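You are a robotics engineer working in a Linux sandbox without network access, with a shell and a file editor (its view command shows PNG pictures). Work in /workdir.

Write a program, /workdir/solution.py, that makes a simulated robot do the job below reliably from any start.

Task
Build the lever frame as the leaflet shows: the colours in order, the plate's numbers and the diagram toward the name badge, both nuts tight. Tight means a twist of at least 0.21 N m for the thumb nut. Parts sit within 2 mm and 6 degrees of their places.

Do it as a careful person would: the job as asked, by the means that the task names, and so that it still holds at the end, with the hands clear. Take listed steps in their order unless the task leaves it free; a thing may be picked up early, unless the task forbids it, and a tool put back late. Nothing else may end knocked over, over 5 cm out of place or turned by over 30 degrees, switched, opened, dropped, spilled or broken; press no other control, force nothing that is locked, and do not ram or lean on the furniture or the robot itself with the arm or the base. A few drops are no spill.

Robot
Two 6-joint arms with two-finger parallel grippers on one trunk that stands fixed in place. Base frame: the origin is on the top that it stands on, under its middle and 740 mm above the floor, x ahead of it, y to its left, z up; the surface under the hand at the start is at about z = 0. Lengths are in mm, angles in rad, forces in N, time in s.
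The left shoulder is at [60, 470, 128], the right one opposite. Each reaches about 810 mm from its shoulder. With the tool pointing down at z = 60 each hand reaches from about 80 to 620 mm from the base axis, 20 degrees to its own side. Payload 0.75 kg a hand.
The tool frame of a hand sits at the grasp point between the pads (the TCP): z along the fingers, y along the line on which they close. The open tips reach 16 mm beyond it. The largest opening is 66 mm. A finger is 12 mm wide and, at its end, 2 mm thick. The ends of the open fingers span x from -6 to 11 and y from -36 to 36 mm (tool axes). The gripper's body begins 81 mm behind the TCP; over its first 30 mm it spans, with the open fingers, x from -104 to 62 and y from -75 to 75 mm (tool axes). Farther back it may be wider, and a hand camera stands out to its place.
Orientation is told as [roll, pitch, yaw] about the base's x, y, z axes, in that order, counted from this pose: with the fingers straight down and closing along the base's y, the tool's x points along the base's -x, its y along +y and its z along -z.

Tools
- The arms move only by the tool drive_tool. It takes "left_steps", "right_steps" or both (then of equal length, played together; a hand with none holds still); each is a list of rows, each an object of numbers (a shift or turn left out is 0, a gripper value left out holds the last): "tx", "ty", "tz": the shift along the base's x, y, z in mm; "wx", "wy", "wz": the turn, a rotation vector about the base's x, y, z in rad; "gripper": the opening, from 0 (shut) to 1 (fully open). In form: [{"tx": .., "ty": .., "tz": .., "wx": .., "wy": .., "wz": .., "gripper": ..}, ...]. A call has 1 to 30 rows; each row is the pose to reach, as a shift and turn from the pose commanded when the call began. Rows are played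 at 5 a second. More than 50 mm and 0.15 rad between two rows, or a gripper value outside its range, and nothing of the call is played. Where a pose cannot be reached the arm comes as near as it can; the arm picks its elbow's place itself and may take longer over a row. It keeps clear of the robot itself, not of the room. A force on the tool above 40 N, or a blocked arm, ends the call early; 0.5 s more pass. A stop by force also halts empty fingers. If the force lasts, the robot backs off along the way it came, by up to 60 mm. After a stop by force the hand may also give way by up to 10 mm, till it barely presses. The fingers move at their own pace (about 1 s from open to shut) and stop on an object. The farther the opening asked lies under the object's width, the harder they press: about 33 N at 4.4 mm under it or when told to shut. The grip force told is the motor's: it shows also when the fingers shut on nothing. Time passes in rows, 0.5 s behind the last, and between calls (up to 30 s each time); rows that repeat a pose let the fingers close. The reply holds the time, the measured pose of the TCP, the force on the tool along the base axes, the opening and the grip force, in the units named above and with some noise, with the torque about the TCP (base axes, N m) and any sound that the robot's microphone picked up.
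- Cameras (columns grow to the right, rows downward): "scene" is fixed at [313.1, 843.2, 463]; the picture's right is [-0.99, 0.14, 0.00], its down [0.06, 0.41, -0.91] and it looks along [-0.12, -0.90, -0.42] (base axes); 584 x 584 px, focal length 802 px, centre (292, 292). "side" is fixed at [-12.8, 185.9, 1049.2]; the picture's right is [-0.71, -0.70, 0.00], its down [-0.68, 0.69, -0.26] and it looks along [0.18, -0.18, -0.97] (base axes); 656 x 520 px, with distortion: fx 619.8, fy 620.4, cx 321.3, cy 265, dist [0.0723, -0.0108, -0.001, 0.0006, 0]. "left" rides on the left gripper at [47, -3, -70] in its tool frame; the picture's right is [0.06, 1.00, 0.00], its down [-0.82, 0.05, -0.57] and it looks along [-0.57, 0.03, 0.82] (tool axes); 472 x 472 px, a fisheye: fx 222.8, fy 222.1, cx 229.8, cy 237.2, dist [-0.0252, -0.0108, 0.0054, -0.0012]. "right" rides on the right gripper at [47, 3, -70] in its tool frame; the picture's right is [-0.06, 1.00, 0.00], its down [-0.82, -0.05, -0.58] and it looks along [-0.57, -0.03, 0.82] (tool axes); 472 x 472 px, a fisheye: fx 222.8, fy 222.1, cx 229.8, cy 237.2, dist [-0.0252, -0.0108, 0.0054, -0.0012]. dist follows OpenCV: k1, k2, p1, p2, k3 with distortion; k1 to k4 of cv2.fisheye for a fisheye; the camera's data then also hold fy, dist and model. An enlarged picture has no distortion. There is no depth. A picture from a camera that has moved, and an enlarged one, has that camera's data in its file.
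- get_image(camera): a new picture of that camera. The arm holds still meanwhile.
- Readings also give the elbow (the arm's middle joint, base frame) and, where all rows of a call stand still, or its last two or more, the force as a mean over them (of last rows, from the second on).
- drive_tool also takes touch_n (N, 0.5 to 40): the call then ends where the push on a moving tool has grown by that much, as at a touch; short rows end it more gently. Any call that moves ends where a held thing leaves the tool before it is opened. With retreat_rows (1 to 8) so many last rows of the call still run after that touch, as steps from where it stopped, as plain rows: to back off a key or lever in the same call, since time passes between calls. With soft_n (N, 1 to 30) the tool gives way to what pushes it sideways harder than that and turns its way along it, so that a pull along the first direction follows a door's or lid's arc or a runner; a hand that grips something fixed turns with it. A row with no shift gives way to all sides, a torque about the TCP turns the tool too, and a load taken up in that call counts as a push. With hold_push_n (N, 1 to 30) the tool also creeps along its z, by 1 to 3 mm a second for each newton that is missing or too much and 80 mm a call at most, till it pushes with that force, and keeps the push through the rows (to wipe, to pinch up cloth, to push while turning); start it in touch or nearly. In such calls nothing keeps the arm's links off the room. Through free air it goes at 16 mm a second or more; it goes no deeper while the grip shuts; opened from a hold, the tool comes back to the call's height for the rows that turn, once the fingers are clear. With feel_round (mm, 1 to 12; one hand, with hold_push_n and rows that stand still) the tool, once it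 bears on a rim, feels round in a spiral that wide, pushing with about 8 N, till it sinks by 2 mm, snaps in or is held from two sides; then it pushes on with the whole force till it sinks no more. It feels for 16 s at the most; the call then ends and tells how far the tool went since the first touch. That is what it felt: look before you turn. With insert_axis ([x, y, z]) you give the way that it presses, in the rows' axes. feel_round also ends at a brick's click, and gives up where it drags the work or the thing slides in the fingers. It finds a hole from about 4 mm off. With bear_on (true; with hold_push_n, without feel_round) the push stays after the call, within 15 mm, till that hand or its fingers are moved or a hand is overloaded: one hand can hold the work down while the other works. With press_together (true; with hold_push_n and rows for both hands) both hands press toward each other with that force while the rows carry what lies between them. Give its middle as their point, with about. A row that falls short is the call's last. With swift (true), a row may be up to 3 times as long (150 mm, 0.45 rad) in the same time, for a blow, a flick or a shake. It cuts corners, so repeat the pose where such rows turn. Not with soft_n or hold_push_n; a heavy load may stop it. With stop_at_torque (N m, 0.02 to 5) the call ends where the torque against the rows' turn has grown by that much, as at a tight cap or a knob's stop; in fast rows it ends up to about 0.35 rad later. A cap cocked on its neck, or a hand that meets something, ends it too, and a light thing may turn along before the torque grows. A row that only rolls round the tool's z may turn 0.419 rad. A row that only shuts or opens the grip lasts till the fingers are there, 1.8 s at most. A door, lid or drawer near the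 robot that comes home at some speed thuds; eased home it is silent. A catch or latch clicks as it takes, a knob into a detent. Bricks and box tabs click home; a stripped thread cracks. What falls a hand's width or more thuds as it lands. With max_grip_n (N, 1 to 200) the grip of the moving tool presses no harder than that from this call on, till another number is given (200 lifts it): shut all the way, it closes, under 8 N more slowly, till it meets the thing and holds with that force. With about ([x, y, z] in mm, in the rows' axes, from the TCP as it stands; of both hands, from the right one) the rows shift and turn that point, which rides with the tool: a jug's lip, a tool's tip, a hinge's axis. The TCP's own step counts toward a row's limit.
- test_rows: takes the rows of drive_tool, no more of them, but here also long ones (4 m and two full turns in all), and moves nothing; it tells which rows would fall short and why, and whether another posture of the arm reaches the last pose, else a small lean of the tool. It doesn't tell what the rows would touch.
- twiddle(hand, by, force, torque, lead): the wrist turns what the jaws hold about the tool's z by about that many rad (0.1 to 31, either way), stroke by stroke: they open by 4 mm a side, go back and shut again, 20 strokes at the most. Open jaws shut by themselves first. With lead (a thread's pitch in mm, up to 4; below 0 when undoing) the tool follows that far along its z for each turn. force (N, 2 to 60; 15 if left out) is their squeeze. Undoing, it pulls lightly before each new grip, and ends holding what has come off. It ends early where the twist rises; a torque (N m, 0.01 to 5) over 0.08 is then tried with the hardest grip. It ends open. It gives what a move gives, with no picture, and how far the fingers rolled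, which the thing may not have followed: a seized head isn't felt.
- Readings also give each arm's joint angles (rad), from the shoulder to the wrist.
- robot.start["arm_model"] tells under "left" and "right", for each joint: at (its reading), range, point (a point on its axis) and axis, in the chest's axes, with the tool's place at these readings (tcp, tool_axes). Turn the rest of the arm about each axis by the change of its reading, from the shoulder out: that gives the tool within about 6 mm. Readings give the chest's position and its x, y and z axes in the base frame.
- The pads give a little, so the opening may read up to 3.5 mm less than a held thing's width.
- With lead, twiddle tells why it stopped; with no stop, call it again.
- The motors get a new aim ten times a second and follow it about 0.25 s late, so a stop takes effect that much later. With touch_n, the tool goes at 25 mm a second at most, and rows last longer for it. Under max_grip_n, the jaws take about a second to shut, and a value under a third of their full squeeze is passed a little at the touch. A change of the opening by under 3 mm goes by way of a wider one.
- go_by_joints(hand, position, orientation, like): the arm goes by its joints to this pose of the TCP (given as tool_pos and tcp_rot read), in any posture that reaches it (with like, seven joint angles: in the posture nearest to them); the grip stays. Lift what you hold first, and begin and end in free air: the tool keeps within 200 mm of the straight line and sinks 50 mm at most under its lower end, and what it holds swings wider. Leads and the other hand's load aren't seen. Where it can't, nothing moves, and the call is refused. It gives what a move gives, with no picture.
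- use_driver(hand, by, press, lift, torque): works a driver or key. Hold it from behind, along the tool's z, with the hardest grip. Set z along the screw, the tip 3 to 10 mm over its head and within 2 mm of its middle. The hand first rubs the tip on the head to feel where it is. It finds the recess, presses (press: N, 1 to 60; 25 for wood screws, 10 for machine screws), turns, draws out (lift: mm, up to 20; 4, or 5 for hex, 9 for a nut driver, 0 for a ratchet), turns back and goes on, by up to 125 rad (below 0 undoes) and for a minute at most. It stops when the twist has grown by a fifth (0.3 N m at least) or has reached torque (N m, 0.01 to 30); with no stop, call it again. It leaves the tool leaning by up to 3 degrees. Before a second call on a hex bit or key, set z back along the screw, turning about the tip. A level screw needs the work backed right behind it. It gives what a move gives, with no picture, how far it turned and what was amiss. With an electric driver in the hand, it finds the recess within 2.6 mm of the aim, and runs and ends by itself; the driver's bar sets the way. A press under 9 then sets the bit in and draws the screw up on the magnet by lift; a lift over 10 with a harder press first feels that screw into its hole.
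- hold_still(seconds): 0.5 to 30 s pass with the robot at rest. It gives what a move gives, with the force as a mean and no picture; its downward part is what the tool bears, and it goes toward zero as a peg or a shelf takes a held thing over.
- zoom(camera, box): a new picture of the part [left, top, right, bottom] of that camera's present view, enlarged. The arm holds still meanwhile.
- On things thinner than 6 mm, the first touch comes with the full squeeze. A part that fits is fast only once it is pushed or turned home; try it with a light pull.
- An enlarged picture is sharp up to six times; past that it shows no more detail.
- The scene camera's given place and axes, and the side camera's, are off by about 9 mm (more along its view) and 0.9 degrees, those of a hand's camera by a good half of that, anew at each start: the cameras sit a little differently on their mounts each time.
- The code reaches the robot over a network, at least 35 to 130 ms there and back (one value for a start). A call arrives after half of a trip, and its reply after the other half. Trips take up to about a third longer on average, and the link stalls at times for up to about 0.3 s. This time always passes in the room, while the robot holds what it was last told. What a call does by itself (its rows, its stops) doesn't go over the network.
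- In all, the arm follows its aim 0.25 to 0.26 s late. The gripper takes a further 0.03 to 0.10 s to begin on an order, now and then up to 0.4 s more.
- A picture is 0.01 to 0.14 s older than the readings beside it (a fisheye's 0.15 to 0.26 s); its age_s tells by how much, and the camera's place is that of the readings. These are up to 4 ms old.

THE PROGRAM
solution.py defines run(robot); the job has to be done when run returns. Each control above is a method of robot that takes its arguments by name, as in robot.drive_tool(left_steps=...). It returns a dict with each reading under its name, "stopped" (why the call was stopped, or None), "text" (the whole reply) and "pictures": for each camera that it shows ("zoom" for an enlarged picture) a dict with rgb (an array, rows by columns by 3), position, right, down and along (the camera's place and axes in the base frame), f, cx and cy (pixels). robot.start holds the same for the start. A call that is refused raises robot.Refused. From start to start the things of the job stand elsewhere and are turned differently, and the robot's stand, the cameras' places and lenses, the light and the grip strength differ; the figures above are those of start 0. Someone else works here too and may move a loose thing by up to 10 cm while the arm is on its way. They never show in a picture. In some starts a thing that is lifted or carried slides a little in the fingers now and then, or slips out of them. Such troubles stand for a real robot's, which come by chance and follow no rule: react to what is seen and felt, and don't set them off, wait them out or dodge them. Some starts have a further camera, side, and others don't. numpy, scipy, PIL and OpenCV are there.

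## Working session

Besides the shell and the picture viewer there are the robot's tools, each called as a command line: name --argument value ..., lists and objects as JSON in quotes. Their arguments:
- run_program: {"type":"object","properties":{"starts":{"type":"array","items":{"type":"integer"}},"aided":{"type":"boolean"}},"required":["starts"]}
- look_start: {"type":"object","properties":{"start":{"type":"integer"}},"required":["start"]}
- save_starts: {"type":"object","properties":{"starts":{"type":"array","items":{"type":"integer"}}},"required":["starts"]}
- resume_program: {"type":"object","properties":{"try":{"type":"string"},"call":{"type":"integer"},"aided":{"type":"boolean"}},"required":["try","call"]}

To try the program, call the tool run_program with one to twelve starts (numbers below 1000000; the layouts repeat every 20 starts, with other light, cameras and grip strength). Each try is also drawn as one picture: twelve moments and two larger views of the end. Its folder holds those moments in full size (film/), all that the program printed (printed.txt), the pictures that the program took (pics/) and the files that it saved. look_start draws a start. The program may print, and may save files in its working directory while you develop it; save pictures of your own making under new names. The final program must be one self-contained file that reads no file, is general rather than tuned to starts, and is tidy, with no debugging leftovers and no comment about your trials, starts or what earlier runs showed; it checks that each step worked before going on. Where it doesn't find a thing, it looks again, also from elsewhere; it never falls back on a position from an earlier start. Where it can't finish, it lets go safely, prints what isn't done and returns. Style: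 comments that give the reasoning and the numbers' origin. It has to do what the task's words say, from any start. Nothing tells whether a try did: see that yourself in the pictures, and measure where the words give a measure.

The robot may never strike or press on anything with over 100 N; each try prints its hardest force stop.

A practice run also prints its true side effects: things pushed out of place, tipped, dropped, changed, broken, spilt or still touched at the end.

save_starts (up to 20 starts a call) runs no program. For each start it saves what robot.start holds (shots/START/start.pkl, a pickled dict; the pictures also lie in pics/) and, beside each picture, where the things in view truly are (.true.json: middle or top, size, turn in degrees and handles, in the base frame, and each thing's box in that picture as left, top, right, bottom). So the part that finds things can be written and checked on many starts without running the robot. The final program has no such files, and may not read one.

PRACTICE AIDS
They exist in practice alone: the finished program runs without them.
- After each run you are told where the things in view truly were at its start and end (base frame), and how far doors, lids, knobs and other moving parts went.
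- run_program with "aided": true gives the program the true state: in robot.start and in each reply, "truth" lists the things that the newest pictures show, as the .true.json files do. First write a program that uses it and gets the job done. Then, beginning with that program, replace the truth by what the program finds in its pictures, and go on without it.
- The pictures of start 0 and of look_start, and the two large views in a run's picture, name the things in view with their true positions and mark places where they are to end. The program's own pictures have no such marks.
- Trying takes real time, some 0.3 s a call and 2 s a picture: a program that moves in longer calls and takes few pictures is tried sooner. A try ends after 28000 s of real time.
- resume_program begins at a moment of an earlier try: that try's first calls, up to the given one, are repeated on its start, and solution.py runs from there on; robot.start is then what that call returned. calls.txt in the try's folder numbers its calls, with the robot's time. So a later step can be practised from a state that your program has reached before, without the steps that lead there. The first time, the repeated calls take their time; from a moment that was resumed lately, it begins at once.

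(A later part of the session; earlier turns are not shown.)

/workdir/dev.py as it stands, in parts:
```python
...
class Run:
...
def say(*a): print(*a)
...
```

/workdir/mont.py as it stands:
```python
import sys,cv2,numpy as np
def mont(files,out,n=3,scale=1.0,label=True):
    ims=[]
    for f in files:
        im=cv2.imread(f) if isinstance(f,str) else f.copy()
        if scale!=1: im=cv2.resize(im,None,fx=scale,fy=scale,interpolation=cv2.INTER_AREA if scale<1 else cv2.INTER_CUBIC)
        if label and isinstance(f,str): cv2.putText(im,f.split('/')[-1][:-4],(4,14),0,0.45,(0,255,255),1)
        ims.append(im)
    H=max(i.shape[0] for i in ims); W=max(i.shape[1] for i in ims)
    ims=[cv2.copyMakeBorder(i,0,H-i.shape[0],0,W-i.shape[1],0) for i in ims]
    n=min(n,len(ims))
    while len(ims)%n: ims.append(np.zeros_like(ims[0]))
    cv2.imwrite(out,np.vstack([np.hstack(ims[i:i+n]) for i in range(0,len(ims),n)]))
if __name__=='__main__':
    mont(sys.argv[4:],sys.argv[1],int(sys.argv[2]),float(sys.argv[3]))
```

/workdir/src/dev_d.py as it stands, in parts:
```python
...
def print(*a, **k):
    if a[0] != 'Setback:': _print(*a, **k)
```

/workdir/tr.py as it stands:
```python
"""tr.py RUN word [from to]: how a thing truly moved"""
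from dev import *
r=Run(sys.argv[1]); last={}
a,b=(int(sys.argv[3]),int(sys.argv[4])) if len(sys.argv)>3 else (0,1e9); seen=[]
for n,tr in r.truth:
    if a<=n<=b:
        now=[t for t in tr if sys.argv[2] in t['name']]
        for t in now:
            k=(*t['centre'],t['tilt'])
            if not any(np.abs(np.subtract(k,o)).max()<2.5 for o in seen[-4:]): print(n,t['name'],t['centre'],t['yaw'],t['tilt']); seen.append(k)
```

```bash
cd /workdir && cat > mv.py <<'E'
"""mv.py RUN from to: where the hands were"""
from dev import *
r=Run(sys.argv[1]); a,b=int(sys.argv[2]),int(sys.argv[3]); last={}
for n,name,k,o in r.replies:
    if a<=n<=b and name=='drive_tool':
        for s in('left','right'):
            p=np.array(o[s+'_tool_pos'])
            if s in last and (np.linalg.norm(p-last[s])>float(os.environ.get('D',3)) or o['stopped'] and s in o['stopped']):
                print(n,s[0],p.round(),np.degrees(o[s+'_tcp_rot']).round(),'gap',o[s+'_finger_gap'],'F',np.round(o[s+'_ft_force']),(o['stopped'] or '')[:60])
            last[s]=p
E
python3 mv.py 033_start15 370 525 | head -70; ls runs/033_start15/pics | wc -l; ls runs/033_start15/pics | sed -n 400,410p
```

```text
372 r [ 203. -218.   51.] [ 2.  2. -3.] gap 17.4 F [-0. -1. -2.] 
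373 r [ 202. -217.   68.] [ 2.  2. -3.] gap 17.4 F [-1. -1. -2.] 
374 r [223. -71. 130.] [ 4. -1. 73.] gap 24.0 F [-1. -4. -0.] 
379 r [223. -69. 207.] [ 4. -1. 74.] gap 10.1 F [-0. -0. -3.] 
382 r [249. -71. 204.] [ 2.  3. -0.] gap 66.2 F [ 0. -0.  0.] 
386 r [247. -73. 209.] [ 3.  3. -0.] gap 66.2 F [2. 5. 2.] 
393 r [ 218. -116.  207.] [ 3.  3. -1.] gap 66.2 F [2. 4. 2.] 
395 r [ 186. -117.  207.] [ 2.  3. -1.] gap 66.2 F [2. 4. 2.] 
397 r [190. -73. 207.] [ -2.   3. -64.] gap 66.2 F [-2. -3. -2.] 
399 r [ 188. -160.  206.] [ 4. -1. 62.] gap 66.2 F [2. 3. 1.] 
401 r [ 206. -136.   53.] [ 24. -39.  68.] gap 39.9 F [ 0. -1.  0.] 
403 r [ 212. -132.   29.] [ 24. -43.  68.] gap 38.6 F [-2. -6. 17.] 
407 r [ 213. -130.   30.] [ 25. -43.  68.] gap 40.6 F [-0. -2.  5.] stopped in row 2 (right hand): the force on the tool passed 
413 r [ 206. -126.  216.] [ 26. -45.  69.] gap 47.1 F [-0.  0. -3.] 
414 r [217. -98. 201.] [ 0.  4. -0.] gap 65.8 F [-2. -4. -2.] 
416 r [ 188. -123.   56.] [-9. -3. 87.] gap 40.0 F [-1.  3.  0.] 
418 r [ 191. -124.   21.] [-9. -3. 87.] gap 39.9 F [-2. -3. 13.] 
427 r [ 186. -117.   20.] [-10.  -3.  88.] gap 23.5 F [2. 5. 1.] stopped in row 1 (right hand): the force on the tool passed 
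433 r [ 184. -117.  206.] [-9. -3. 90.] gap 33.2 F [ 0.  1. -3.] 
434 r [ 214. -103.  207.] [ 2.  3. -1.] gap 66.2 F [2. 4. 0.] 
436 r [ 186. -126.   46.] [-8. -2. 87.] gap 40.1 F [-0.  0.  2.] 
438 r [ 182. -117.   21.] [-9. -3. 87.] gap 40.1 F [-1. -1.  9.] 
446 r [ 187. -115.   19.] [-10.  -3.  86.] gap 15.9 F [-2. -3.  4.] 
447 r [ 193. -114.   35.] [-9. -4. 84.] gap 15.9 F [ 0. -0. -2.] 
448 r [ 190. -114.   49.] [-9. -3. 85.] gap 15.9 F [ 0.  0. -3.] 
449 r [ 108. -169.   52.] [-1.  2. -5.] gap 15.9 F [-0. -0.  0.] 
451 r [ 108. -170.   24.] [ 1.  1. -3.] gap 15.9 F [0. 0. 2.] 
452 r [ 107. -169.   20.] [ 1.  1. -3.] gap 15.9 F [ 1. -2. 11.] 
454 r [ 105. -166.   59.] [ 2.  1. -3.] gap 31.8 F [ 0.  1. -3.] 
455 r [ 186. -166.  204.] [ 2.  3. -1.] gap 66.0 F [-2. -3. -2.] 
466 r [ 185. -123.  206.] [ -2.   3. -64.] gap 66.0 F [-0. -4. -1.] 
468 r [ 183. -210.  207.] [ 5. -1. 62.] gap 66.0 F [1. 2. 0.] 
470 r [ 126. -162.   57.] [ 6. 39. -0.] gap 39.7 F [1. 1. 1.] 
472 r [ 129. -160.   23.] [ 6. 40. -1.] gap 39.7 F [-0.  1.  1.] 
476 r [ 126. -162.   37.] [ 5. 40. -1.] gap 16.0 F [-0. -0. -2.] 
477 r [ 126. -162.   55.] [ 6. 40. -0.] gap 16.0 F [-1.  0. -2.] 
478 r [150. -96.  72.] [ -2. -56. 147.] gap 16.0 F [-1. -3.  0.] 
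480 r [152. -95.  45.] [ -3. -56. 148.] gap 16.0 F [0. 0. 1.] 
481 r [152. -95.  40.] [ -2. -56. 148.] gap 16.0 F [ 0. -1.  6.] 
483 r [152. -95.  75.] [ -3. -57. 148.] gap 31.9 F [-1.  0. -2.] 
484 r [135. -97.  71.] [ 1.  3. -2.] gap 40.4 F [ 1. -3. -0.] 
486 r [136. -95.  32.] [ 2.  3. -2.] gap 40.4 F [-0.  0.  1.] 
490 r [138. -99.  45.] [ 1.  3. -3.] gap 16.8 F [-0.  0. -2.] 
491 r [137. -98.  62.] [ 1.  3. -3.] gap 16.8 F [-0. -0. -2.] 
492 r [225. -57. 137.] [ 4. -2. 80.] gap 16.6 F [-1. -3. -2.] 
493 r [224. -56. 125.] [ 4. -2. 80.] gap 16.6 F [0. 0. 2.] 
496 r [223. -68. 106.] [ 3. -2. 79.] gap 16.6 F [ 2.  5. -2.] 
502 r [222. -65. 100.] [ 3. -3. 79.] gap 16.0 F [-1. -2.  8.] 
504 r [221. -68.  97.] [ 3. -7. 79.] gap 16.0 F [-0. -3.  2.] 
506 r [222. -67.  82.] [ 3. -7. 79.] gap 16.0 F [ 0. -1.  2.] 
508 r [223. -68.  59.] [ 3. -8. 78.] gap 16.0 F [-0. -2.  2.] 
510 r [223. -67. 101.] [ 3. -9. 78.] gap 27.7 F [ 0.  0. -1.] 
514 r [ 278. -338.   61.] [ 1. -3. 87.] gap 65.8 F [2. 0. 0.] 
516 r [ 284. -339.   32.] [ 1. -3. 87.] gap 65.8 F [0. 0. 3.] 
517 r [ 283. -338.   28.] [ 1. -3. 87.] gap 65.8 F [ 1. -0.  2.] 
519 r [ 281. -337.   41.] [ 2. -2. 88.] gap 49.4 F [ 0. -0. -4.] 
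520 r [ 282. -336.   60.] [ 2. -3. 88.] gap 49.4 F [ 0.  0. -4.] 
523 l [288. 310. 226.] [-1.  1.  1.] gap 58.7 F [0. 0. 0.] stopped in row 17 (right hand): the held thing left the tool
523 r [190.   7. 175.] [ 4. -2. 80.] gap 0.0 F [1. 4. 2.] stopped in row 17 (right hand): the held thing left the tool
414
723_zoom.png
724_left.json
724_left.png
726_zoom.json
726_zoom.png
727_left.json
727_left.png
730_zoom.json
730_zoom.png
731_left.json
731_left.png
```

```bash
cd /workdir && cat > ta.py <<'E'
from dev import *
r=Run('033_start15')
print([n for n,tr in r.truth if 400<n<540 and any('white' in t['name'] for t in tr)])
for n,tr in r.truth:
    if 518<=n<=530: print(n,[(t['name'][:8],t['centre'],t['tilt']) for t in tr if 'plate' in t['name'] or 'white' in t['name']])
for n,name,k,o in r.replies:
    if 520<=n<=524: print(n,o['time'],o['text'][:300].replace('\n',' | '), o.get('sound'))
ns=[l['n'] for l in r.looks if 505<l['n']<545]; print(ns)
mont([r.file[n] for n in ns[:6]],'v/a.png',3,0.8)
E
python3 ta.py; grep -n "^52[0-4] " runs/033_start15/calls.txt | cut -c1-200
```

```text
[401, 402, 403, 404, 405, 406, 407, 408, 409, 410, 411, 412, 413, 414, 415, 416, 417, 418, 419, 420, 421, 422, 423, 424, 425, 426, 427, 428, 429, 430, 431, 432, 433, 434, 435, 436, 437, 438, 439, 440, 441, 442, 443, 444, 445, 446, 447, 448, 449, 450, 451, 452, 453, 454, 455, 456, 457, 458, 459, 460, 461, 462, 463, 464, 465, 466, 467, 468, 469, 470, 471, 472, 473, 474, 475, 476, 477, 478, 479, 480, 481, 482, 483, 484, 485, 486, 487, 488, 489, 490, 491, 492, 493, 494, 495, 496, 497, 498, 499, 500, 501, 502, 503, 504, 505, 506, 507, 508, 509, 510, 511, 512, 513, 514, 515, 516, 517, 518, 519, 520, 521, 522, 523, 524, 525, 526, 527, 528, 529, 530, 531, 532, 533, 534, 535, 536, 537, 538, 539]
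518 [('white si', [232.0, -25.0, 79.0], 0), ('slotted ', [285.0, -285.0, 21.0], 0)]
519 [('white si', [232.0, -25.0, 79.0], 0), ('slotted ', [283.0, -284.0, 30.0], 4)]
520 [('white si', [232.0, -25.0, 79.0], 0), ('slotted ', [284.0, -283.0, 46.0], 5)]
521 [('white si', [232.0, -25.0, 79.0], 0), ('slotted ', [284.0, -283.0, 46.0], 5)]
522 [('white si', [232.0, -25.0, 79.0], 0), ('slotted ', [284.0, -283.0, 46.0], 5)]
523 [('white si', [63.0, -145.0, 9.0], 90), ('slotted ', [153.0, -21.0, 12.0], 158)]
524 [('white si', [63.0, -145.0, 9.0], 90), ('slotted ', [153.0, -21.0, 12.0], 158)]
525 [('white si', [63.0, -145.0, 9.0], 90), ('slotted ', [153.0, -21.0, 12.0], 158)]
526 [('white si', [63.0, -145.0, 9.0], 90), ('slotted ', [153.0, -21.0, 12.0], 158)]
527 [('white si', [63.0, -145.0, 9.0], 90), ('slotted ', [153.0, -21.0, 12.0], 158)]
528 [('white si', [63.0, -145.0, 9.0], 90), ('slotted ', [153.0, -21.0, 12.0], 158)]
529 [('white si', [63.0, -145.0, 9.0], 90), ('slotted ', [153.0, -21.0, 12.0], 158)]
530 [('white si', [63.0, -145.0, 9.0], 90), ('slotted ', [153.0, -21.0, 12.0], 158)]
520 748.4 time: 748.4 | left_tool_pos: [288.3, 309.9, 226.5] | left_tcp_rot: [-0.016, 0.019, 0.012] | left_ft_force: [-0.2, -0.3, -0.4] | left_ft_torque: [-0.01, -0.04, 0.01] | left_finger_gap: 58.7 | left_grasp_force: 0.0 | left_joint angles: [0.593, -0.26, 0.0, 1.855, 0.024, 1.553, 0.606] | left_elbow: [42.9, 484.3, 434.5] None
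520:520 748.4 s drive_tool
521:521 748.9 s test_rows
522:522 749.2 s test_rows
523:523 754.1 s drive_tool
524:524 755.2 s hold_stillTraceback (most recent call last):
  File "/workdir/ta.py", line 7, in <module>
    if 520<=n<=524: print(n,o['time'],o['text'][:300].replace('\n',' | '), o.get('sound'))
                            ~^^^^^^^^
KeyError: 'time'
```

View /workdir/v/a.png

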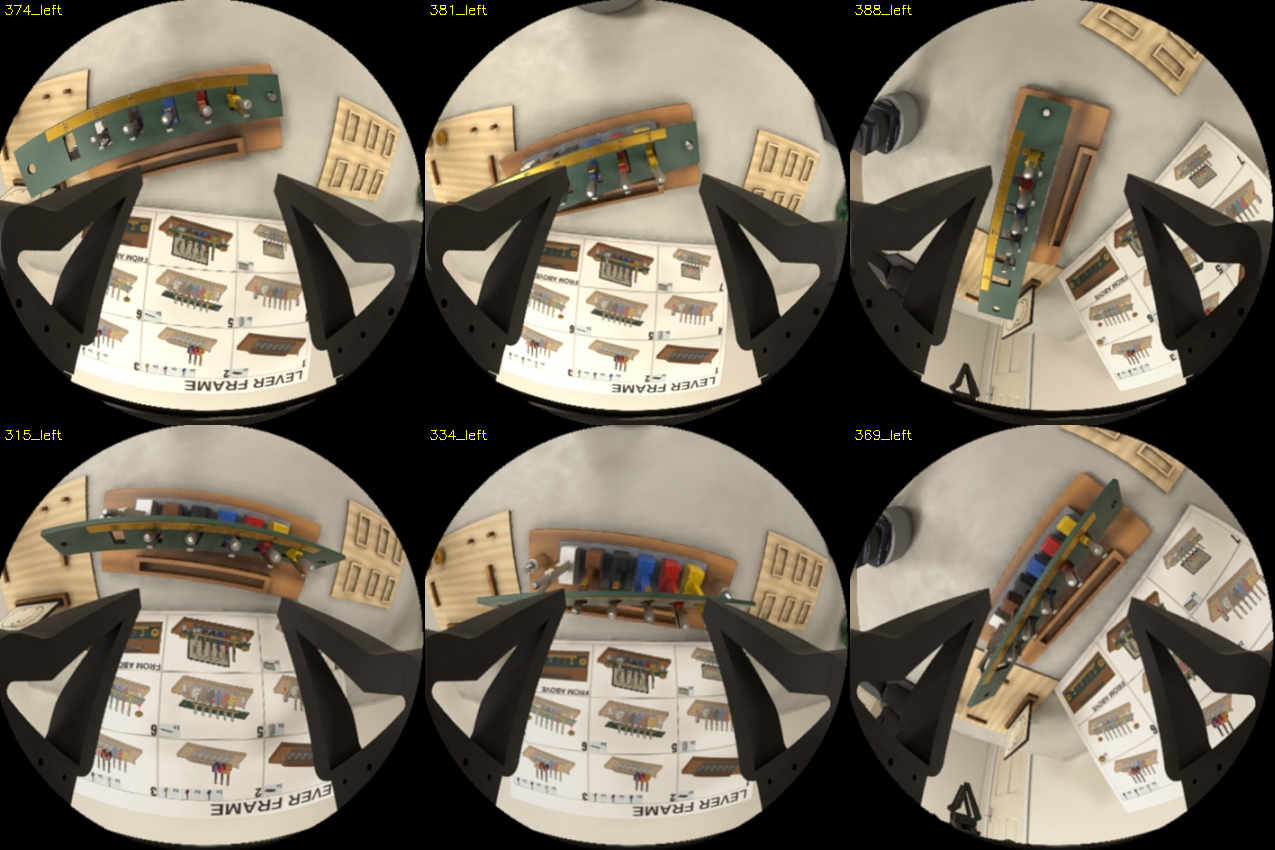

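```bash
cd /workdir && cat > ta.py <<'E'
from dev import *
import re
for d in sorted(glob.glob('runs/029_*')+glob.glob('runs/03[023]_*')):
    run=os.path.basename(d); r=Run(run); lines=open(d+'/say.txt').read().split('\n')
    n0=next((int(re.match(r'\[(\d+)',l).group(1)) for l in lines if 'STEP set_plate' in l),None)
    if n0 is None or any('FLIP' in l for l in lines): continue
    g=next((l for l in lines if ' gap 4' in l and int(re.match(r'\[(\d+)',l).group(1))>n0),None)
    if not g: continue
    n=int(re.match(r'\[(\d+)',g).group(1)); rep={k:o for k,name,_,o in r.replies if name=='drive_tool'}
    out=[]
    for k,tr in r.truth:
        if n<=k<=n+9 and k in rep:
            for t in tr:
                if 'plate' in t['name']: out.append(f"z{t['centre'][2]:.0f}:{t['tilt']}°")
    tb=next((l for l in lines if ('TROUBLE' in l or 'DROP' in l) and n<int(re.match(r'\[(\d+)',l).group(1))<n+12),'')
    print(run,'F',rep[n]['right_grasp_force'],g.split('] ',1)[1][:32],' '.join(out),'DROP' if 'DROP' in tb else tb[20:75])
E
python3 ta.py
```

```text
Traceback (most recent call last):
  File "/workdir/ta.py", line 4, in <module>
    run=os.path.basename(d); r=Run(run); lines=open(d+'/say.txt').read().split('\n')
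                                               ~~~~^^^^^^^^^^^^^^
FileNotFoundError: [Errno 2] No such file or directory: 'runs/029_start32/say.txt'
```

```bash
cd /workdir && sed -i "s|lines=open(d+'/say.txt').read()|lines=open(d+'/say.txt' if os.path.exists(d+'/say.txt') else d+'/printed.txt').read()|" ta.py; python3 ta.py
```

```text
029_start32 F 32.8 gap 49.4 [-0.4 -1.2 -0.5 -0.1 0. z21:0° z34:0° z52:0° z161:0° z151:0° z146:0° z144:0° 
029_start33 F 24.1 gap 49.7 [ 0.1 0.1 0.5 -0.4 0.3  z21:0° z35:0° z52:0° z163:0° z150:0° 
029_start35 F 21.8 gap 49.4 [-0.3 0.1 0.4 -0.5 0.3  z21:0° z33:2° z50:2° z161:2° z149:0° 
029_start36 F 26.6 gap 49.4 [-0.2 -0.9 -1.2 -0.1 0. z21:0° z36:0° z51:0° z154:6° z151:0° z145:0° z141:0° 
029_start37 F 32.9 gap 49.6 [-0.4 -0.5 -0. -0.6 0.  z21:0° z34:1° z53:0° z158:1° z152:1° z144:0° z145:0° 
029_start38 F 28.8 gap 49.3 [ 0.1 -0.1 -0.7 -0.3 0. z21:0° z35:0° z52:0° z160:0° z151:0° z145:0° z145:0° 
029_start39 F 21.0 gap 49.3 [-1.3 -0.8 -1. -0.7 0.2 z21:0° z34:0° z53:0° z161:1° z146:0° z140:1° 
029_start40 F 33.3 gap 49.5 [-0.3 -0.6 -1. -0.4 -0. z21:0° z36:0° z53:0° z161:1° z148:0° 
029_start41 F 29.6 gap 49.7 [-0.3 0.5 -0.1 0.2 -0.  z21:0° z35:0° z52:0° z162:1° z149:1° z142:0° z143:0° 
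029_start42 F 32.7 gap 49.2 [-0.1 -1. -0.3 0. 0.3 - z21:0° z36:0° z52:0° z159:1° z149:0° z145:0° z144:0° 
029_start44 F 32.8 gap 49.4 [-1. -0.3 0.2 -0.4 0.2  z21:0° z34:1° z53:0° z158:4° z150:0° 
030_start31 F 32.9 gap 49.5 [-0.7 -0.6 -0.3 -0.3 0. z21:0° z36:0° z53:0° z161:1° z150:1° z144:0° z144:0° 
030_start32 F 32.1 gap 49.3 [-0. -0.6 -0.4 -0.5 -0. z21:0° z35:0° z52:0° z162:1° z150:0° z142:1° z144:1° 
030_start36 F 26.3 gap 49.3 [-0.4 -1.1 -0. -0.8 0.3 z21:0° z34:1° z52:0° z157:5° z150:0° z141:0° z142:0° 
030_start39 F 20.4 gap 49.4 [-0.4 -1.2 0.4 -0.5 -0. z21:0° z34:0° z52:0° z159:0° z149:0° z144:0° 
030_start40 F 32.4 gap 49.4 [-0.2 0.2 -0.6 0.1 -0.1 z21:0° z21:0° z21:0° z21:0° z21:0° z21:0° he right arm: stopped in row 3 (right hand): the held t
030_start44 F 32.8 gap 49.5 [ 0.2 0.9 -0.2 -0.3 0.1 z21:0° z34:0° z51:0° z160:1° z149:0° 
030_start45 F 32.7 gap 49.4 [ 0.3 0.2 0.6 -0.2 0.4  z21:0° z33:0° z53:0° z165:0° z154:1° z146:0° z145:0° 
030_start46 F 22.7 gap 49.4 [ 0.3 0.5 1.3 -0.3 0.2  z21:0° z34:0° z52:0° z163:0° z151:0° 
030_start47 F 32.8 gap 49.4 [ 0.2 -0.3 -0.3 -0.3 0. z21:0° z35:0° z53:0° z160:0° z150:0° z144:0° z143:0° 
030_start48 F 22.7 gap 49.6 [-0.1 0.3 0.5 -0.7 0.2  z21:0° z35:1° z51:1° z163:1° z150:0° 
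030_start49 F 29.4 gap 49.5 [-0.2 0.1 -0.1 -0.5 0.1 z21:0° z35:0° z52:0° z156:6° z105:56° he right arm: stopped in row 5 (right hand): the held t
032_start0 F 32.4 gap 49.4 [ 0.7 -0.2 0.5 -0.5 0.  z21:0° z36:0° z53:0° z168:0° z165:1° z154:1° 
032_start1 F 32.9 gap 49.3 [ 0.2 0.2 -0. -0.2 0. - z21:0° z35:0° z21:0° z21:0° z21:0° z21:0° z21:0° he right hand's load has turned or slipped ('thought', 
032_start5 F 27.1 gap 49.3 [ 0.3 0.3 -0.7 -0. 0. 0 z21:0° z34:0° z51:0° z168:1° z167:1° z150:0° 
032_start6 F 33.3 gap 49.3 [-1.1 -0.5 0. -0.3 -0.3 z21:0° z33:2° z51:2° z160:3° z3:180° z3:180° DROP
033_start12 F 32.8 gap 49.2 [-0.4 -1.7 0.8 0.2 -0.1 z21:0° z36:0° z52:0° z3:180° z3:180° z3:180° z3:180° DROP
033_start14 F 25.5 gap 49.7 [ 0.8 -0.2 0.1 -0.3 -0. z21:0° z35:0° z52:0° z16:18° z16:18° z16:18° z16:18° DROP
033_start15 F 24.4 gap 49.4 [-0.2 0.2 1.4 -1. 0.2 - z21:0° z30:4° z46:5° z12:158° z12:158° z12:158° he right arm: stopped in row 17 (right hand): the held 
033_start17 F 23.8 gap 49.4 [-0.6 -1.2 -1. -0.7 0.5 z21:0° z34:1° z21:0° z21:0° z21:0° z21:0° z21:0° he right hand's load has turned or slipped ('thought', 
033_start18 F 31.2 gap 49.4 [ 0.2 -0.1 -0.1 -0.7 0. z21:0° z34:0° z53:0° z3:180° z3:180° z3:180° z3:180° DROP
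033_start19 F 33.4 gap 49.3 [-0. -0.2 0. -0.5 0.2 - z21:0° z34:1° z52:0° z21:0° z21:0° z21:0° DROP
033_start20 F 33.1 gap 49.0 [-0.1 -0.7 0.2 -0.3 0.2 z21:0° z35:0° z51:0° z23:0° z23:0° z23:0° z23:0° DROP
033_start21 F 32.3 gap 49.1 [ 0.2 -0. 0.1 -0.4 0.5  z21:0° z35:0° z53:0° z21:0° z21:0° z21:0° z21:0° DROP
033_start22 F 25.7 gap 49.3 [-0.7 -0.7 0.1 -0.2 -0. z21:0° z36:0° z53:0° z165:0° z3:180° z3:180° DROP
```

```bash
cd /workdir && python3 mv.py 033_start13 396 418 | head -30; python3 tr.py 033_start13 plate 330 450 | head -30; python3 tr.py 033_start13 base; python3 tr.py 033_start13 blue 130 600;python3 tr.py 033_start13 yellow 110 600
```

```text
399 l [200. 239. 204.] [  3.   0. -67.] gap 65.7 F [ 2. -2.  0.] 
401 l [194. 147. 204.] [-3. -4. 59.] gap 65.7 F [-2.  2. -2.] 
404 l [148. 251.  41.] [  1.   1. -95.] gap 65.7 F [ 0. -0.  2.] 
406 l [150. 249.  17.] [  2.   1. -97.] gap 65.7 F [ 0. -1.  2.] 
409 l [155. 248.  16.] [  3.   0. -97.] gap 49.8 F [ 4.  0. 12.] 
410 l [156. 249.  28.] [  3.   0. -97.] gap 49.6 F [ 0.  0. -4.] 
411 l [159. 249.  47.] [  3.   0. -96.] gap 49.6 F [ 0.  0. -5.] 
412 l [168. 104. 176.] [-3. -7. 61.] gap 49.4 F [-1.  4. -2.] 
413 l [164. -45.  42.] [-5. -4. 85.] gap 49.4 F [-1.  7. -0.] 
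415 l [164. -55.  19.] [ -4. -12.  87.] gap 49.4 F [-0.  7. -2.] 
417 l [164. -54.  17.] [ -4. -12.  86.] gap 49.4 F [-1.  3. 11.] 
418 l [172. -53.  17.] [ -4. -11.  87.] gap 65.2 F [1. 4. 9.] 
330 slotted plate [283.0, -287.0, 21.0] -90.0 0
357 slotted plate [290.0, -191.0, 188.0] -93.0 74
358 slotted plate [148.0, -152.0, 167.0] 94.0 74
360 slotted plate [149.0, -154.0, 142.0] 93.0 74
361 slotted plate [145.0, 195.0, 15.0] 90.0 5
362 slotted plate [145.0, 195.0, 7.0] 90.0 2
363 slotted plate [145.0, 195.0, 3.0] 90.0 0
409 slotted plate [150.0, 194.0, 3.0] 87.0 0
410 slotted plate [149.0, 195.0, 11.0] 88.0 4
411 slotted plate [153.0, 194.0, 27.0] 89.0 6
412 slotted plate [187.0, 162.0, 136.0] -115.0 22
413 slotted plate [164.0, 23.0, 19.0] -90.0 7
415 slotted plate [163.0, 16.0, 6.0] -90.0 1
417 slotted plate [164.0, 17.0, 3.0] -90.0 0
428 slotted plate [163.0, 17.0, 17.0] -90.0 0
429 slotted plate [163.0, 17.0, 34.0] -90.0 0
430 slotted plate [234.0, 38.0, 165.0] -92.0 0
433 slotted plate [273.0, 37.0, 166.0] -92.0 0
434 slotted plate [272.0, 36.0, 150.0] -92.0 1
436 slotted plate [271.0, 35.0, 145.0] -91.0 0
440 slotted plate [270.0, 34.0, 139.0] -91.0 1
445 slotted plate [271.0, 36.0, 134.0] -91.0 0
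447 slotted plate [272.0, 35.0, 121.0] -92.0 0
450 slotted plate [271.0, 37.0, 114.0] -91.0 2
0 lever frame base [287.0, 35.0, 36.0] -91.0 0
608 lever frame base [290.0, 34.0, 36.0] -92.0 0
130 blue signal lever [317.0, 280.0, 67.0] -86.0 0
143 blue signal lever [317.0, 280.0, 82.0] -86.0 0
144 blue signal lever [319.0, 281.0, 100.0] -86.0 1
145 blue signal lever [270.0, 43.0, 113.0] -91.0 3
146 blue signal lever [267.0, 54.0, 102.0] -92.0 6
149 blue signal lever [269.0, 55.0, 96.0] -92.0 5
153 blue signal lever [270.0, 51.0, 79.0] -91.0 1
523 blue signal lever [276.0, 51.0, 81.0] -91.0 7
110 yellow signal lever [272.0, 110.0, 79.0] -91.0 0
481 yellow signal lever [268.0, 110.0, 80.0] -91.0 4
513 yellow signal lever [265.0, 111.0, 81.0] -91.0 7
523 yellow signal lever [282.0, 110.0, 81.0] -91.0 12
529 yellow signal lever [280.0, 110.0, 83.0] -91.0 9
579 yellow signal lever [278.0, 111.0, 83.0] -91.0 6
```

```bash
cd /workdir && wc -l src/*.py && cat src/p7_steps.py
```

```text
     2 src/dev_a.py
     2 src/dev_b.py
    16 src/dev_c.py
    29 src/dev_close.py
    65 src/dev_d.py
    37 src/dev_lever.py
    14 src/dev_settle.py
    11 src/dev_small.py
    18 src/dev_survey.py
   113 src/hooks.py
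   389 src/p1_geom.py
   323 src/p2_vision.py
   308 src/p3_arm.py
   138 src/p4_bench.py
   397 src/p5_watch.py
   283 src/p6_handle.py
   294 src/p7_steps.py
  2439 total

# ----------------------------------------------------------------------------------------------
# The leaflet's steps
# ----------------------------------------------------------------------------------------------

PLATE_Z = SLAB_TOP + PILLAR_TOP
NUT_Z = PLATE_Z + PLATE_TOP
HANDLE_TOP = SLAB_TOP + LEVER_TOP
STAR = np.arange(7) * 6 * np.pi / 7
THREAD_START = 65.0             # a nut slides this far down its stud before the thread takes it
LEDGE = 57.5                    # under its thread the stud is thicker, and a hole can catch there
STROKE = np.pi / 6              # either way; any farther and the fingers meet the end lever
# The wrist's own friction reads as 0.02 to 0.07 N m, and the hardest grip slips at 0.35 to 0.5.
SEATED = 0.135                  # N m: more than a free nut takes
TIGHT = 0.33                    # N m: the 0.21 asked, that friction, and twice the reading's noise


class Job(Handling):
    def dip_in(self, arm, eye, part, seat, corner, mouth, lean, way):
        """Sockets and groove have under 0.5 mm of play and no chamfer, and the arm is good to 1 mm.
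        So the part leans, dips its lowest corner in, slides it into the mouth's corner, and stands up.

        way: the corner's places, in mm inward of and above the mouth's corner, and the lean's share."""
        inward, mark = -np.sign(corner), apply(seat, mouth)

        def at(x, y, z, share):
            dipped = pose(np.add(mouth, [x * inward[0], y * inward[1], z]), share * np.radians(lean))
            return self.base.pose @ seat @ dipped @ pose(np.negative(corner)) @ self.hold(arm)

        self.travel(arm, at(*way[0]))
        if eye is not arm:
            self.travel(eye, self.base.pose @ pose((-60, -85, 225), (0.7, 0, 0)) @ hand_at(0, 0, 0, QUARTER), WIDEST)
            self.sight(arm, mark, eye)
        for _ in range(4):
            arm.move(at(2, 2, 9, 1), pace=10)
            self.sight(arm, mark, eye)
            arm.move(at(2, 2, 3, 1), pace=5)
            arm.settle(at(2, 2, 3, 1), 0.8, apply(part.local, corner), turn=0.015 if eye is arm else 0.008)
            arm.move(*[at(*place) for place in way[1:]], at(-0.5, -0.5, -mouth[2] - 0.5, 0),
                     touching=True, pace=1.5)
            self.sight(arm, mark, eye)
            say('SEAT', part.name, np.round(xyzw(inverse(self.base.pose @ seat) @ part.pose), 1))
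            if self.height(part) < SLAB_TOP + 6:            # on the rim it would be 12 mm up
                self.let_go(arm, 9, 50)
                return self.confirm(eye, part, seat, 4)
            arm.move(at(0, 0, 6, 0), touching=True, pace=5)
        raise Trouble(f"the {part.name} does not go in")

    def set_lever(self, lever, x):
        seat, lean = standing(x, ROW_Y, SLAB_TOP), (3, -4.5, 0)
        # The levers wait on the left, but the last socket may lie beyond the left arm's reach.
        farthest = self.base.pose @ seat @ pose((12, 0, 36), 0.5 * np.radians(lean)) @ HOLDS[LEVER][0]
        arm = self.right if self.left.posture(farthest, 0.06) is None else self.left
        self.fetch(arm, lever)
        way = [(12, 0, 24, 0.5), (2, 2, -2.5, 1), (-2, -2, -5, 1), (-1.5, -1.5, -9, 0.5)]
        self.dip_in(arm, arm, lever, seat, (-9, -22, 0), (-9.3, -22.3, GRID_TOP - SLAB_TOP), lean, way)

    def set_diagram(self, diagram):
        """The hand that holds the diagram sees it edge-on, so the other one watches from the front.
        It swings in the fingers if its foot drags, so it goes to one wall after the other."""
        self.fetch(self.right, diagram)
        way = [(2, 0, 24, 0.5), (3, 2, -2.5, 1), (3, -2, -4, 1), (2, -0.3, -5, 1), (-2, -0.3, -6, 1),
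               (-2, -0.5, -9, 0.9)]
        self.dip_in(self.right, self.left, diagram, standing(0, GROOVE_Y, SLAB_TOP), (80, 6, 0),
                    (80.4, 6.4, GROOVE_TOP - SLAB_TOP), (-6, 3, 0), way)

    def over(self, arm, axis):
        """A function that gives the hand's pose for the held part at a height on this axis of the base."""
        return lambda z, x=0, y=0: self.base.pose @ axis @ pose((x, y, z)) @ self.hold(arm)

    def push_past(self, arm, axis, height, radii):
        """Lowers the held part past a height at which it can catch, and returns whether it went.

        If it catches, it is stirred in a star, which crosses the middle from all sides."""
        part, at = self.load(arm), self.over(arm, axis)
        for radius in radii:
            star = [at(height - 4, radius * np.cos(a), radius * np.sin(a)) for a in STAR if radius]
            arm.move(*star, at(height - 7.5), touching=True, pace=1.7)
            self.sight(arm)
            say('PAST', height, radius, np.round(xyzw(inverse(self.base.pose @ axis) @ part.pose), 1), round(self.height(part) - height, 1))
            if self.height(part) < height - 2.5:
                return True
        return False

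    def slip_on(self, arm, axis, top, mark, lookout):
        """Lines the held part's holes up over what ends at height top, and slips it on.

        lookout: how far above and beside that the part is while the camera takes aim."""
        part, at = self.load(arm), self.over(arm, axis)
        for _ in range(5):
            arm.move(at(top + lookout[0], lookout[1]), pace=10)
            self.sight(arm, mark)
            arm.move(at(top + 3), pace=5)
            arm.settle(at(top + 3), 0.5, part.local[:3, 3], turn=0.006 if part.shape is PLATE else 0.015)
            say('over', np.round(xyzw(inverse(self.base.pose @ axis) @ part.pose), 1))
            if self.push_past(arm, axis, top, (0, 2.5)):
                return
            arm.move(at(top + 6), touching=True, pace=5)
        raise Trouble(f"the {part.name} does not slip on")

    def pass_ledge(self, arm, axis):
        if not self.push_past(arm, axis, LEDGE, (0, 1.5, 2.5, 3.5)):
            raise Trouble(f"the {self.load(arm).name} catches on a stud")

    def stud(self, side):
        """The hand that works at a stud, and the stud's axes: its camera goes on the outer side."""
        arm = self.right if side > 0 else self.left
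        return arm, standing(side * STUD_X, ROW_Y, 0, np.pi * (side > 0))

    def put_on_stud(self, part, side):
        arm, stud = self.stud(side)
        self.fetch(arm, part)
        self.travel(arm, self.over(arm, stud)(STUD_TOP + 32, 12))
        # From 20 mm above and 12 mm aside, the camera sees the stud's top past the part.
        self.slip_on(arm, stud, STUD_TOP, apply(stud, (0, 0, STUD_TOP)), (20, 12))

    def set_pillar(self, pillar, side):
        arm, stud = self.stud(side)
        self.put_on_stud(pillar, side)
        self.pass_ledge(arm, stud)
        # Any lower and the hand's body would meet the end lever; the pillar slides down the rest.
        arm.move(self.over(arm, stud)(SLAB_TOP + 9), touching=True, pace=4)
        self.let_go(arm, 12, 45)
        self.confirm(arm, pillar, raised(stud, SLAB_TOP), 5)

    def threaded(self, plate):
        """Whether some of the levers stand in the plate's slots."""
        place = inverse(self.base.pose) @ plate.pose
        return (np.hypot(place[0, 3], place[1, 3] - ROW_Y) < 12 and abs(yaw_of(place)) < 0.1
                and PLATE_Z - 5 < heights(PLATE, place).min() < HANDLE_TOP - 3)

    def slide_down(self, arm, axis, lowest):
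        """A plate that rubs on the levers swings in the fingers and jams, so it goes down in stages,
        and is made level and lined up again before each."""
        plate, at = self.load(arm), self.over(arm, axis)
        for _ in range(10):
            height = self.height(plate)
            if height < lowest + 5:
                return
            arm.settle(at(height - 1), 0.7, plate.local[:3, 3], height=3, turn=0.008, tries=3)
            arm.move(at(max(height - 15, lowest)), touching=True, pace=3)
            self.sight(arm)
            say('SLIDE', np.round(xyzw(inverse(self.base.pose @ axis) @ plate.pose), 1), round(self.height(plate), 1))
        raise Trouble("the plate sticks on the levers")

    def set_plate(self, plate):
        row = standing(0, ROW_Y, 0)
        handles = row @ pose((0, 1.5, 0))       # the middle of the levers' handles and catches
        if self.threaded(plate):                # a try has failed: take it near its higher end
            side = np.sign(plate.pose[2, 0]) or 1
            arm = self.stud(side)[0]
            self.grasp(arm, plate, hand_at(side * 95, 0, TIPS - 6, np.pi * (side > 0)), 50, WIDEST)
            self.sight(arm)
        else:
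            side, arm = 1, self.right
            self.fetch(arm, plate)
            # Beside the levers the plate does not hide the base, and it can be made level again
            # if it has swung in the fingers.
            beside = functools.partial(self.over(arm, handles), HANDLE_TOP + 26, 0, -42)
            self.travel(arm, beside())
            self.sight(arm, (STUD_X, ROW_Y, STUD_TOP))
            arm.move(beside(), self.over(arm, handles)(HANDLE_TOP + 26), pace=10)
        try:
            if self.height(plate) > HANDLE_TOP - 3:
                self.slip_on(arm, handles, HANDLE_TOP, None, (9, 0))
            self.slide_down(arm, handles, STUD_TOP + 12)
            if self.height(plate) > STUD_TOP - 3:
                self.slip_on(arm, row, STUD_TOP, (side * STUD_X, ROW_Y, STUD_TOP), (8, 0))
            self.pass_ledge(arm, row)
        except Trouble:
            if self.threaded(plate):            # pulled up askew, it would jam and lift the frame
                self.let_go(arm, 12, 0)
                self.forget(plate, fell=True)
            raise
        self.let_go(arm, 12, 95)
        self.confirm(arm, plate, raised(row, PLATE_Z), 3)

    def set_nut(self, nut, side):
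        arm, stud = self.stud(side)
        place = inverse(self.base.pose @ stud) @ nut.pose
        if nut.carrier in self.arms or np.linalg.norm(place[:2, 3]) > 5 or place[2, 3] > STUD_TOP - 3:
            self.put_on_stud(nut, side)
            self.let_go(arm, 11, 0)
            z = THREAD_START
        else:                                   # its thread may have taken, so it is not pulled off
            z = np.clip(place[2, 3], NUT_Z, THREAD_START)
            self.park(self.other(arm))
            above = self.base.pose @ stud @ raised(HOLDS[NUT][0], z + 25)
            self.travel(arm, self.in_the_clear(arm, above, 39), 39)
            arm.move(above, pace=10)
        self.tighten(arm, nut, stud, z + self.confirm(arm, nut, raised(stud, z), 4))

    def tighten(self, arm, nut, stud, z):
        """Runs the nut down with a light grip, which slips when it is home, and then tightens it.

        With a pitch of 1.25 mm it takes some 40 strokes; after every ten the hand takes aim anew."""
        def at(turn, height):
            return self.base.pose @ stud @ standing(0, 0, height, turn) @ hand_at(PAD_X - 0.5, 0, TIPS)

        def run_down(tips):
            """Up to ten light strokes; whether the twist rose beyond the wrist's own friction."""
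            aim = tips
            for _ in range(10):
                arm.twist(at(-STROKE, aim), grip=0, squeeze=12)
                say('   s', arm.torque, arm.gap, np.round(xyzw(inverse(at(-STROKE, tips)) @ arm.pose), 1))
                if arm.gap < 24:
                    raise Trouble("the nut is not between the fingers")
                if arm.torque > SEATED:
                    return True
                aim += 0.4 * difference(at(-STROKE, tips), arm.pose)[2]     # the hand creeps
                arm.twist(at(STROKE, aim), grip=39)
            return False

        def pull_tight(tips):
            """One stroke with the hardest grip, in steps that add 0.07 N m once the nut is seated."""
            for turn in np.arange(STROKE, -STROKE, -0.05):
                before = arm.torque
                arm.twist(at(turn, tips), grip=0 if turn == STROKE else None)
                say('   t', round(np.degrees(turn)), arm.torque, arm.gap, np.round(xyzw(inverse(at(turn, tips)) @ arm.pose), 1))
                if (before + arm.torque) / 2 > TIGHT:
                    return True
            return False

        home = False
        for _ in range(16):
            tips = max(z, NUT_Z + 4)
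            arm.move(at(STROKE, tips), pace=5, grip=39)
            arm.settle(at(STROKE, tips), 0.7)
            felt = (pull_tight if home else run_down)(tips)
            arm.grip(39)
            if home and felt:
                arm.move(raised(at(0, tips), 25), pace=10)
                return self.confirm(arm, nut, raised(stud, NUT_Z), 3)
            arm.twist(at(0, tips))
            sunk = -self.confirm(arm, nut, raised(stud, z), 4)
            z -= sunk
            say('nut z', round(z, 1))
            # The light grip may slip over the nut's corners unfelt, so its height counts as well:
            # ten strokes take a free nut down by 1.6 mm.
            home = not home and (felt or z < NUT_Z + 1.2 or sunk < 0.7)
        raise Trouble("the nut does not get tight")

    def take_stock(self):
        if self.base not in self.known:
            self.survey()
        self.known = [self.base]                # on a second try, one part may have passed for another
        self.find(self.levers)
        self.find([self.diagram, self.plate] + self.pillars + self.nuts)

    def steps(self):
        """What the leaflet shows, in its order: each step's name, its method, the part and its place."""
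        steps = [(f"the {lever.name}", self.set_lever, lever, x) for lever, x in zip(self.levers, SOCKET_X)]
        sides = (("left", -1), ("right", 1))
        for parts in (self.pillars, self.nuts):
            parts.sort(key=lambda part: -part.pose[1, 3])
        steps += [(f"the {name} pillar", self.set_pillar, p, side) for p, (name, side) in zip(self.pillars, sides)]
        steps += [("the plate", self.set_plate, self.plate)]
        steps += [(f"the {name} nut", self.set_nut, n, side) for n, (name, side) in zip(self.nuts, sides)]
        return steps + [("the diagram", self.set_diagram, self.diagram)]

    def manage(self, step, *arguments, tries=8):
        """Tries a step again and again, and returns whether it worked."""
        failed = 0
        while failed < tries:
            try:
                if failed and arguments:
                    self.recover(arguments[0])
                step(*arguments)
                return True
            except (Trouble, self.robot.Refused, np.linalg.LinAlgError) as trouble:
                print("Setback:", trouble)
                say('TROUBLE', trouble, report(self, *arguments[:1]))
                failed += 3 if isinstance(trouble, Lost) else 1     # that was many looks already
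        return False

    def withdraw(self):
        """Leaves both hands empty and clear of the work."""
        def empty(arm):
            self.free_fingers(arm)
            if self.load(arm):
                self.set_down(arm, None)

        for step, arm in itertools.product((empty, self.park), self.arms):
            self.manage(functools.partial(step, arm), tries=2)


def run(robot):
    job = Job(robot)
    stocked = job.manage(job.take_stock)
    steps = job.steps()
    while stocked and steps and job.manage(*steps[0][1:]):
        print("Fitted:", steps.pop(0)[0])
    job.withdraw()
    print("Not done: " + ", ".join(step[0] for step in steps) if steps else "The lever frame is built.")
```

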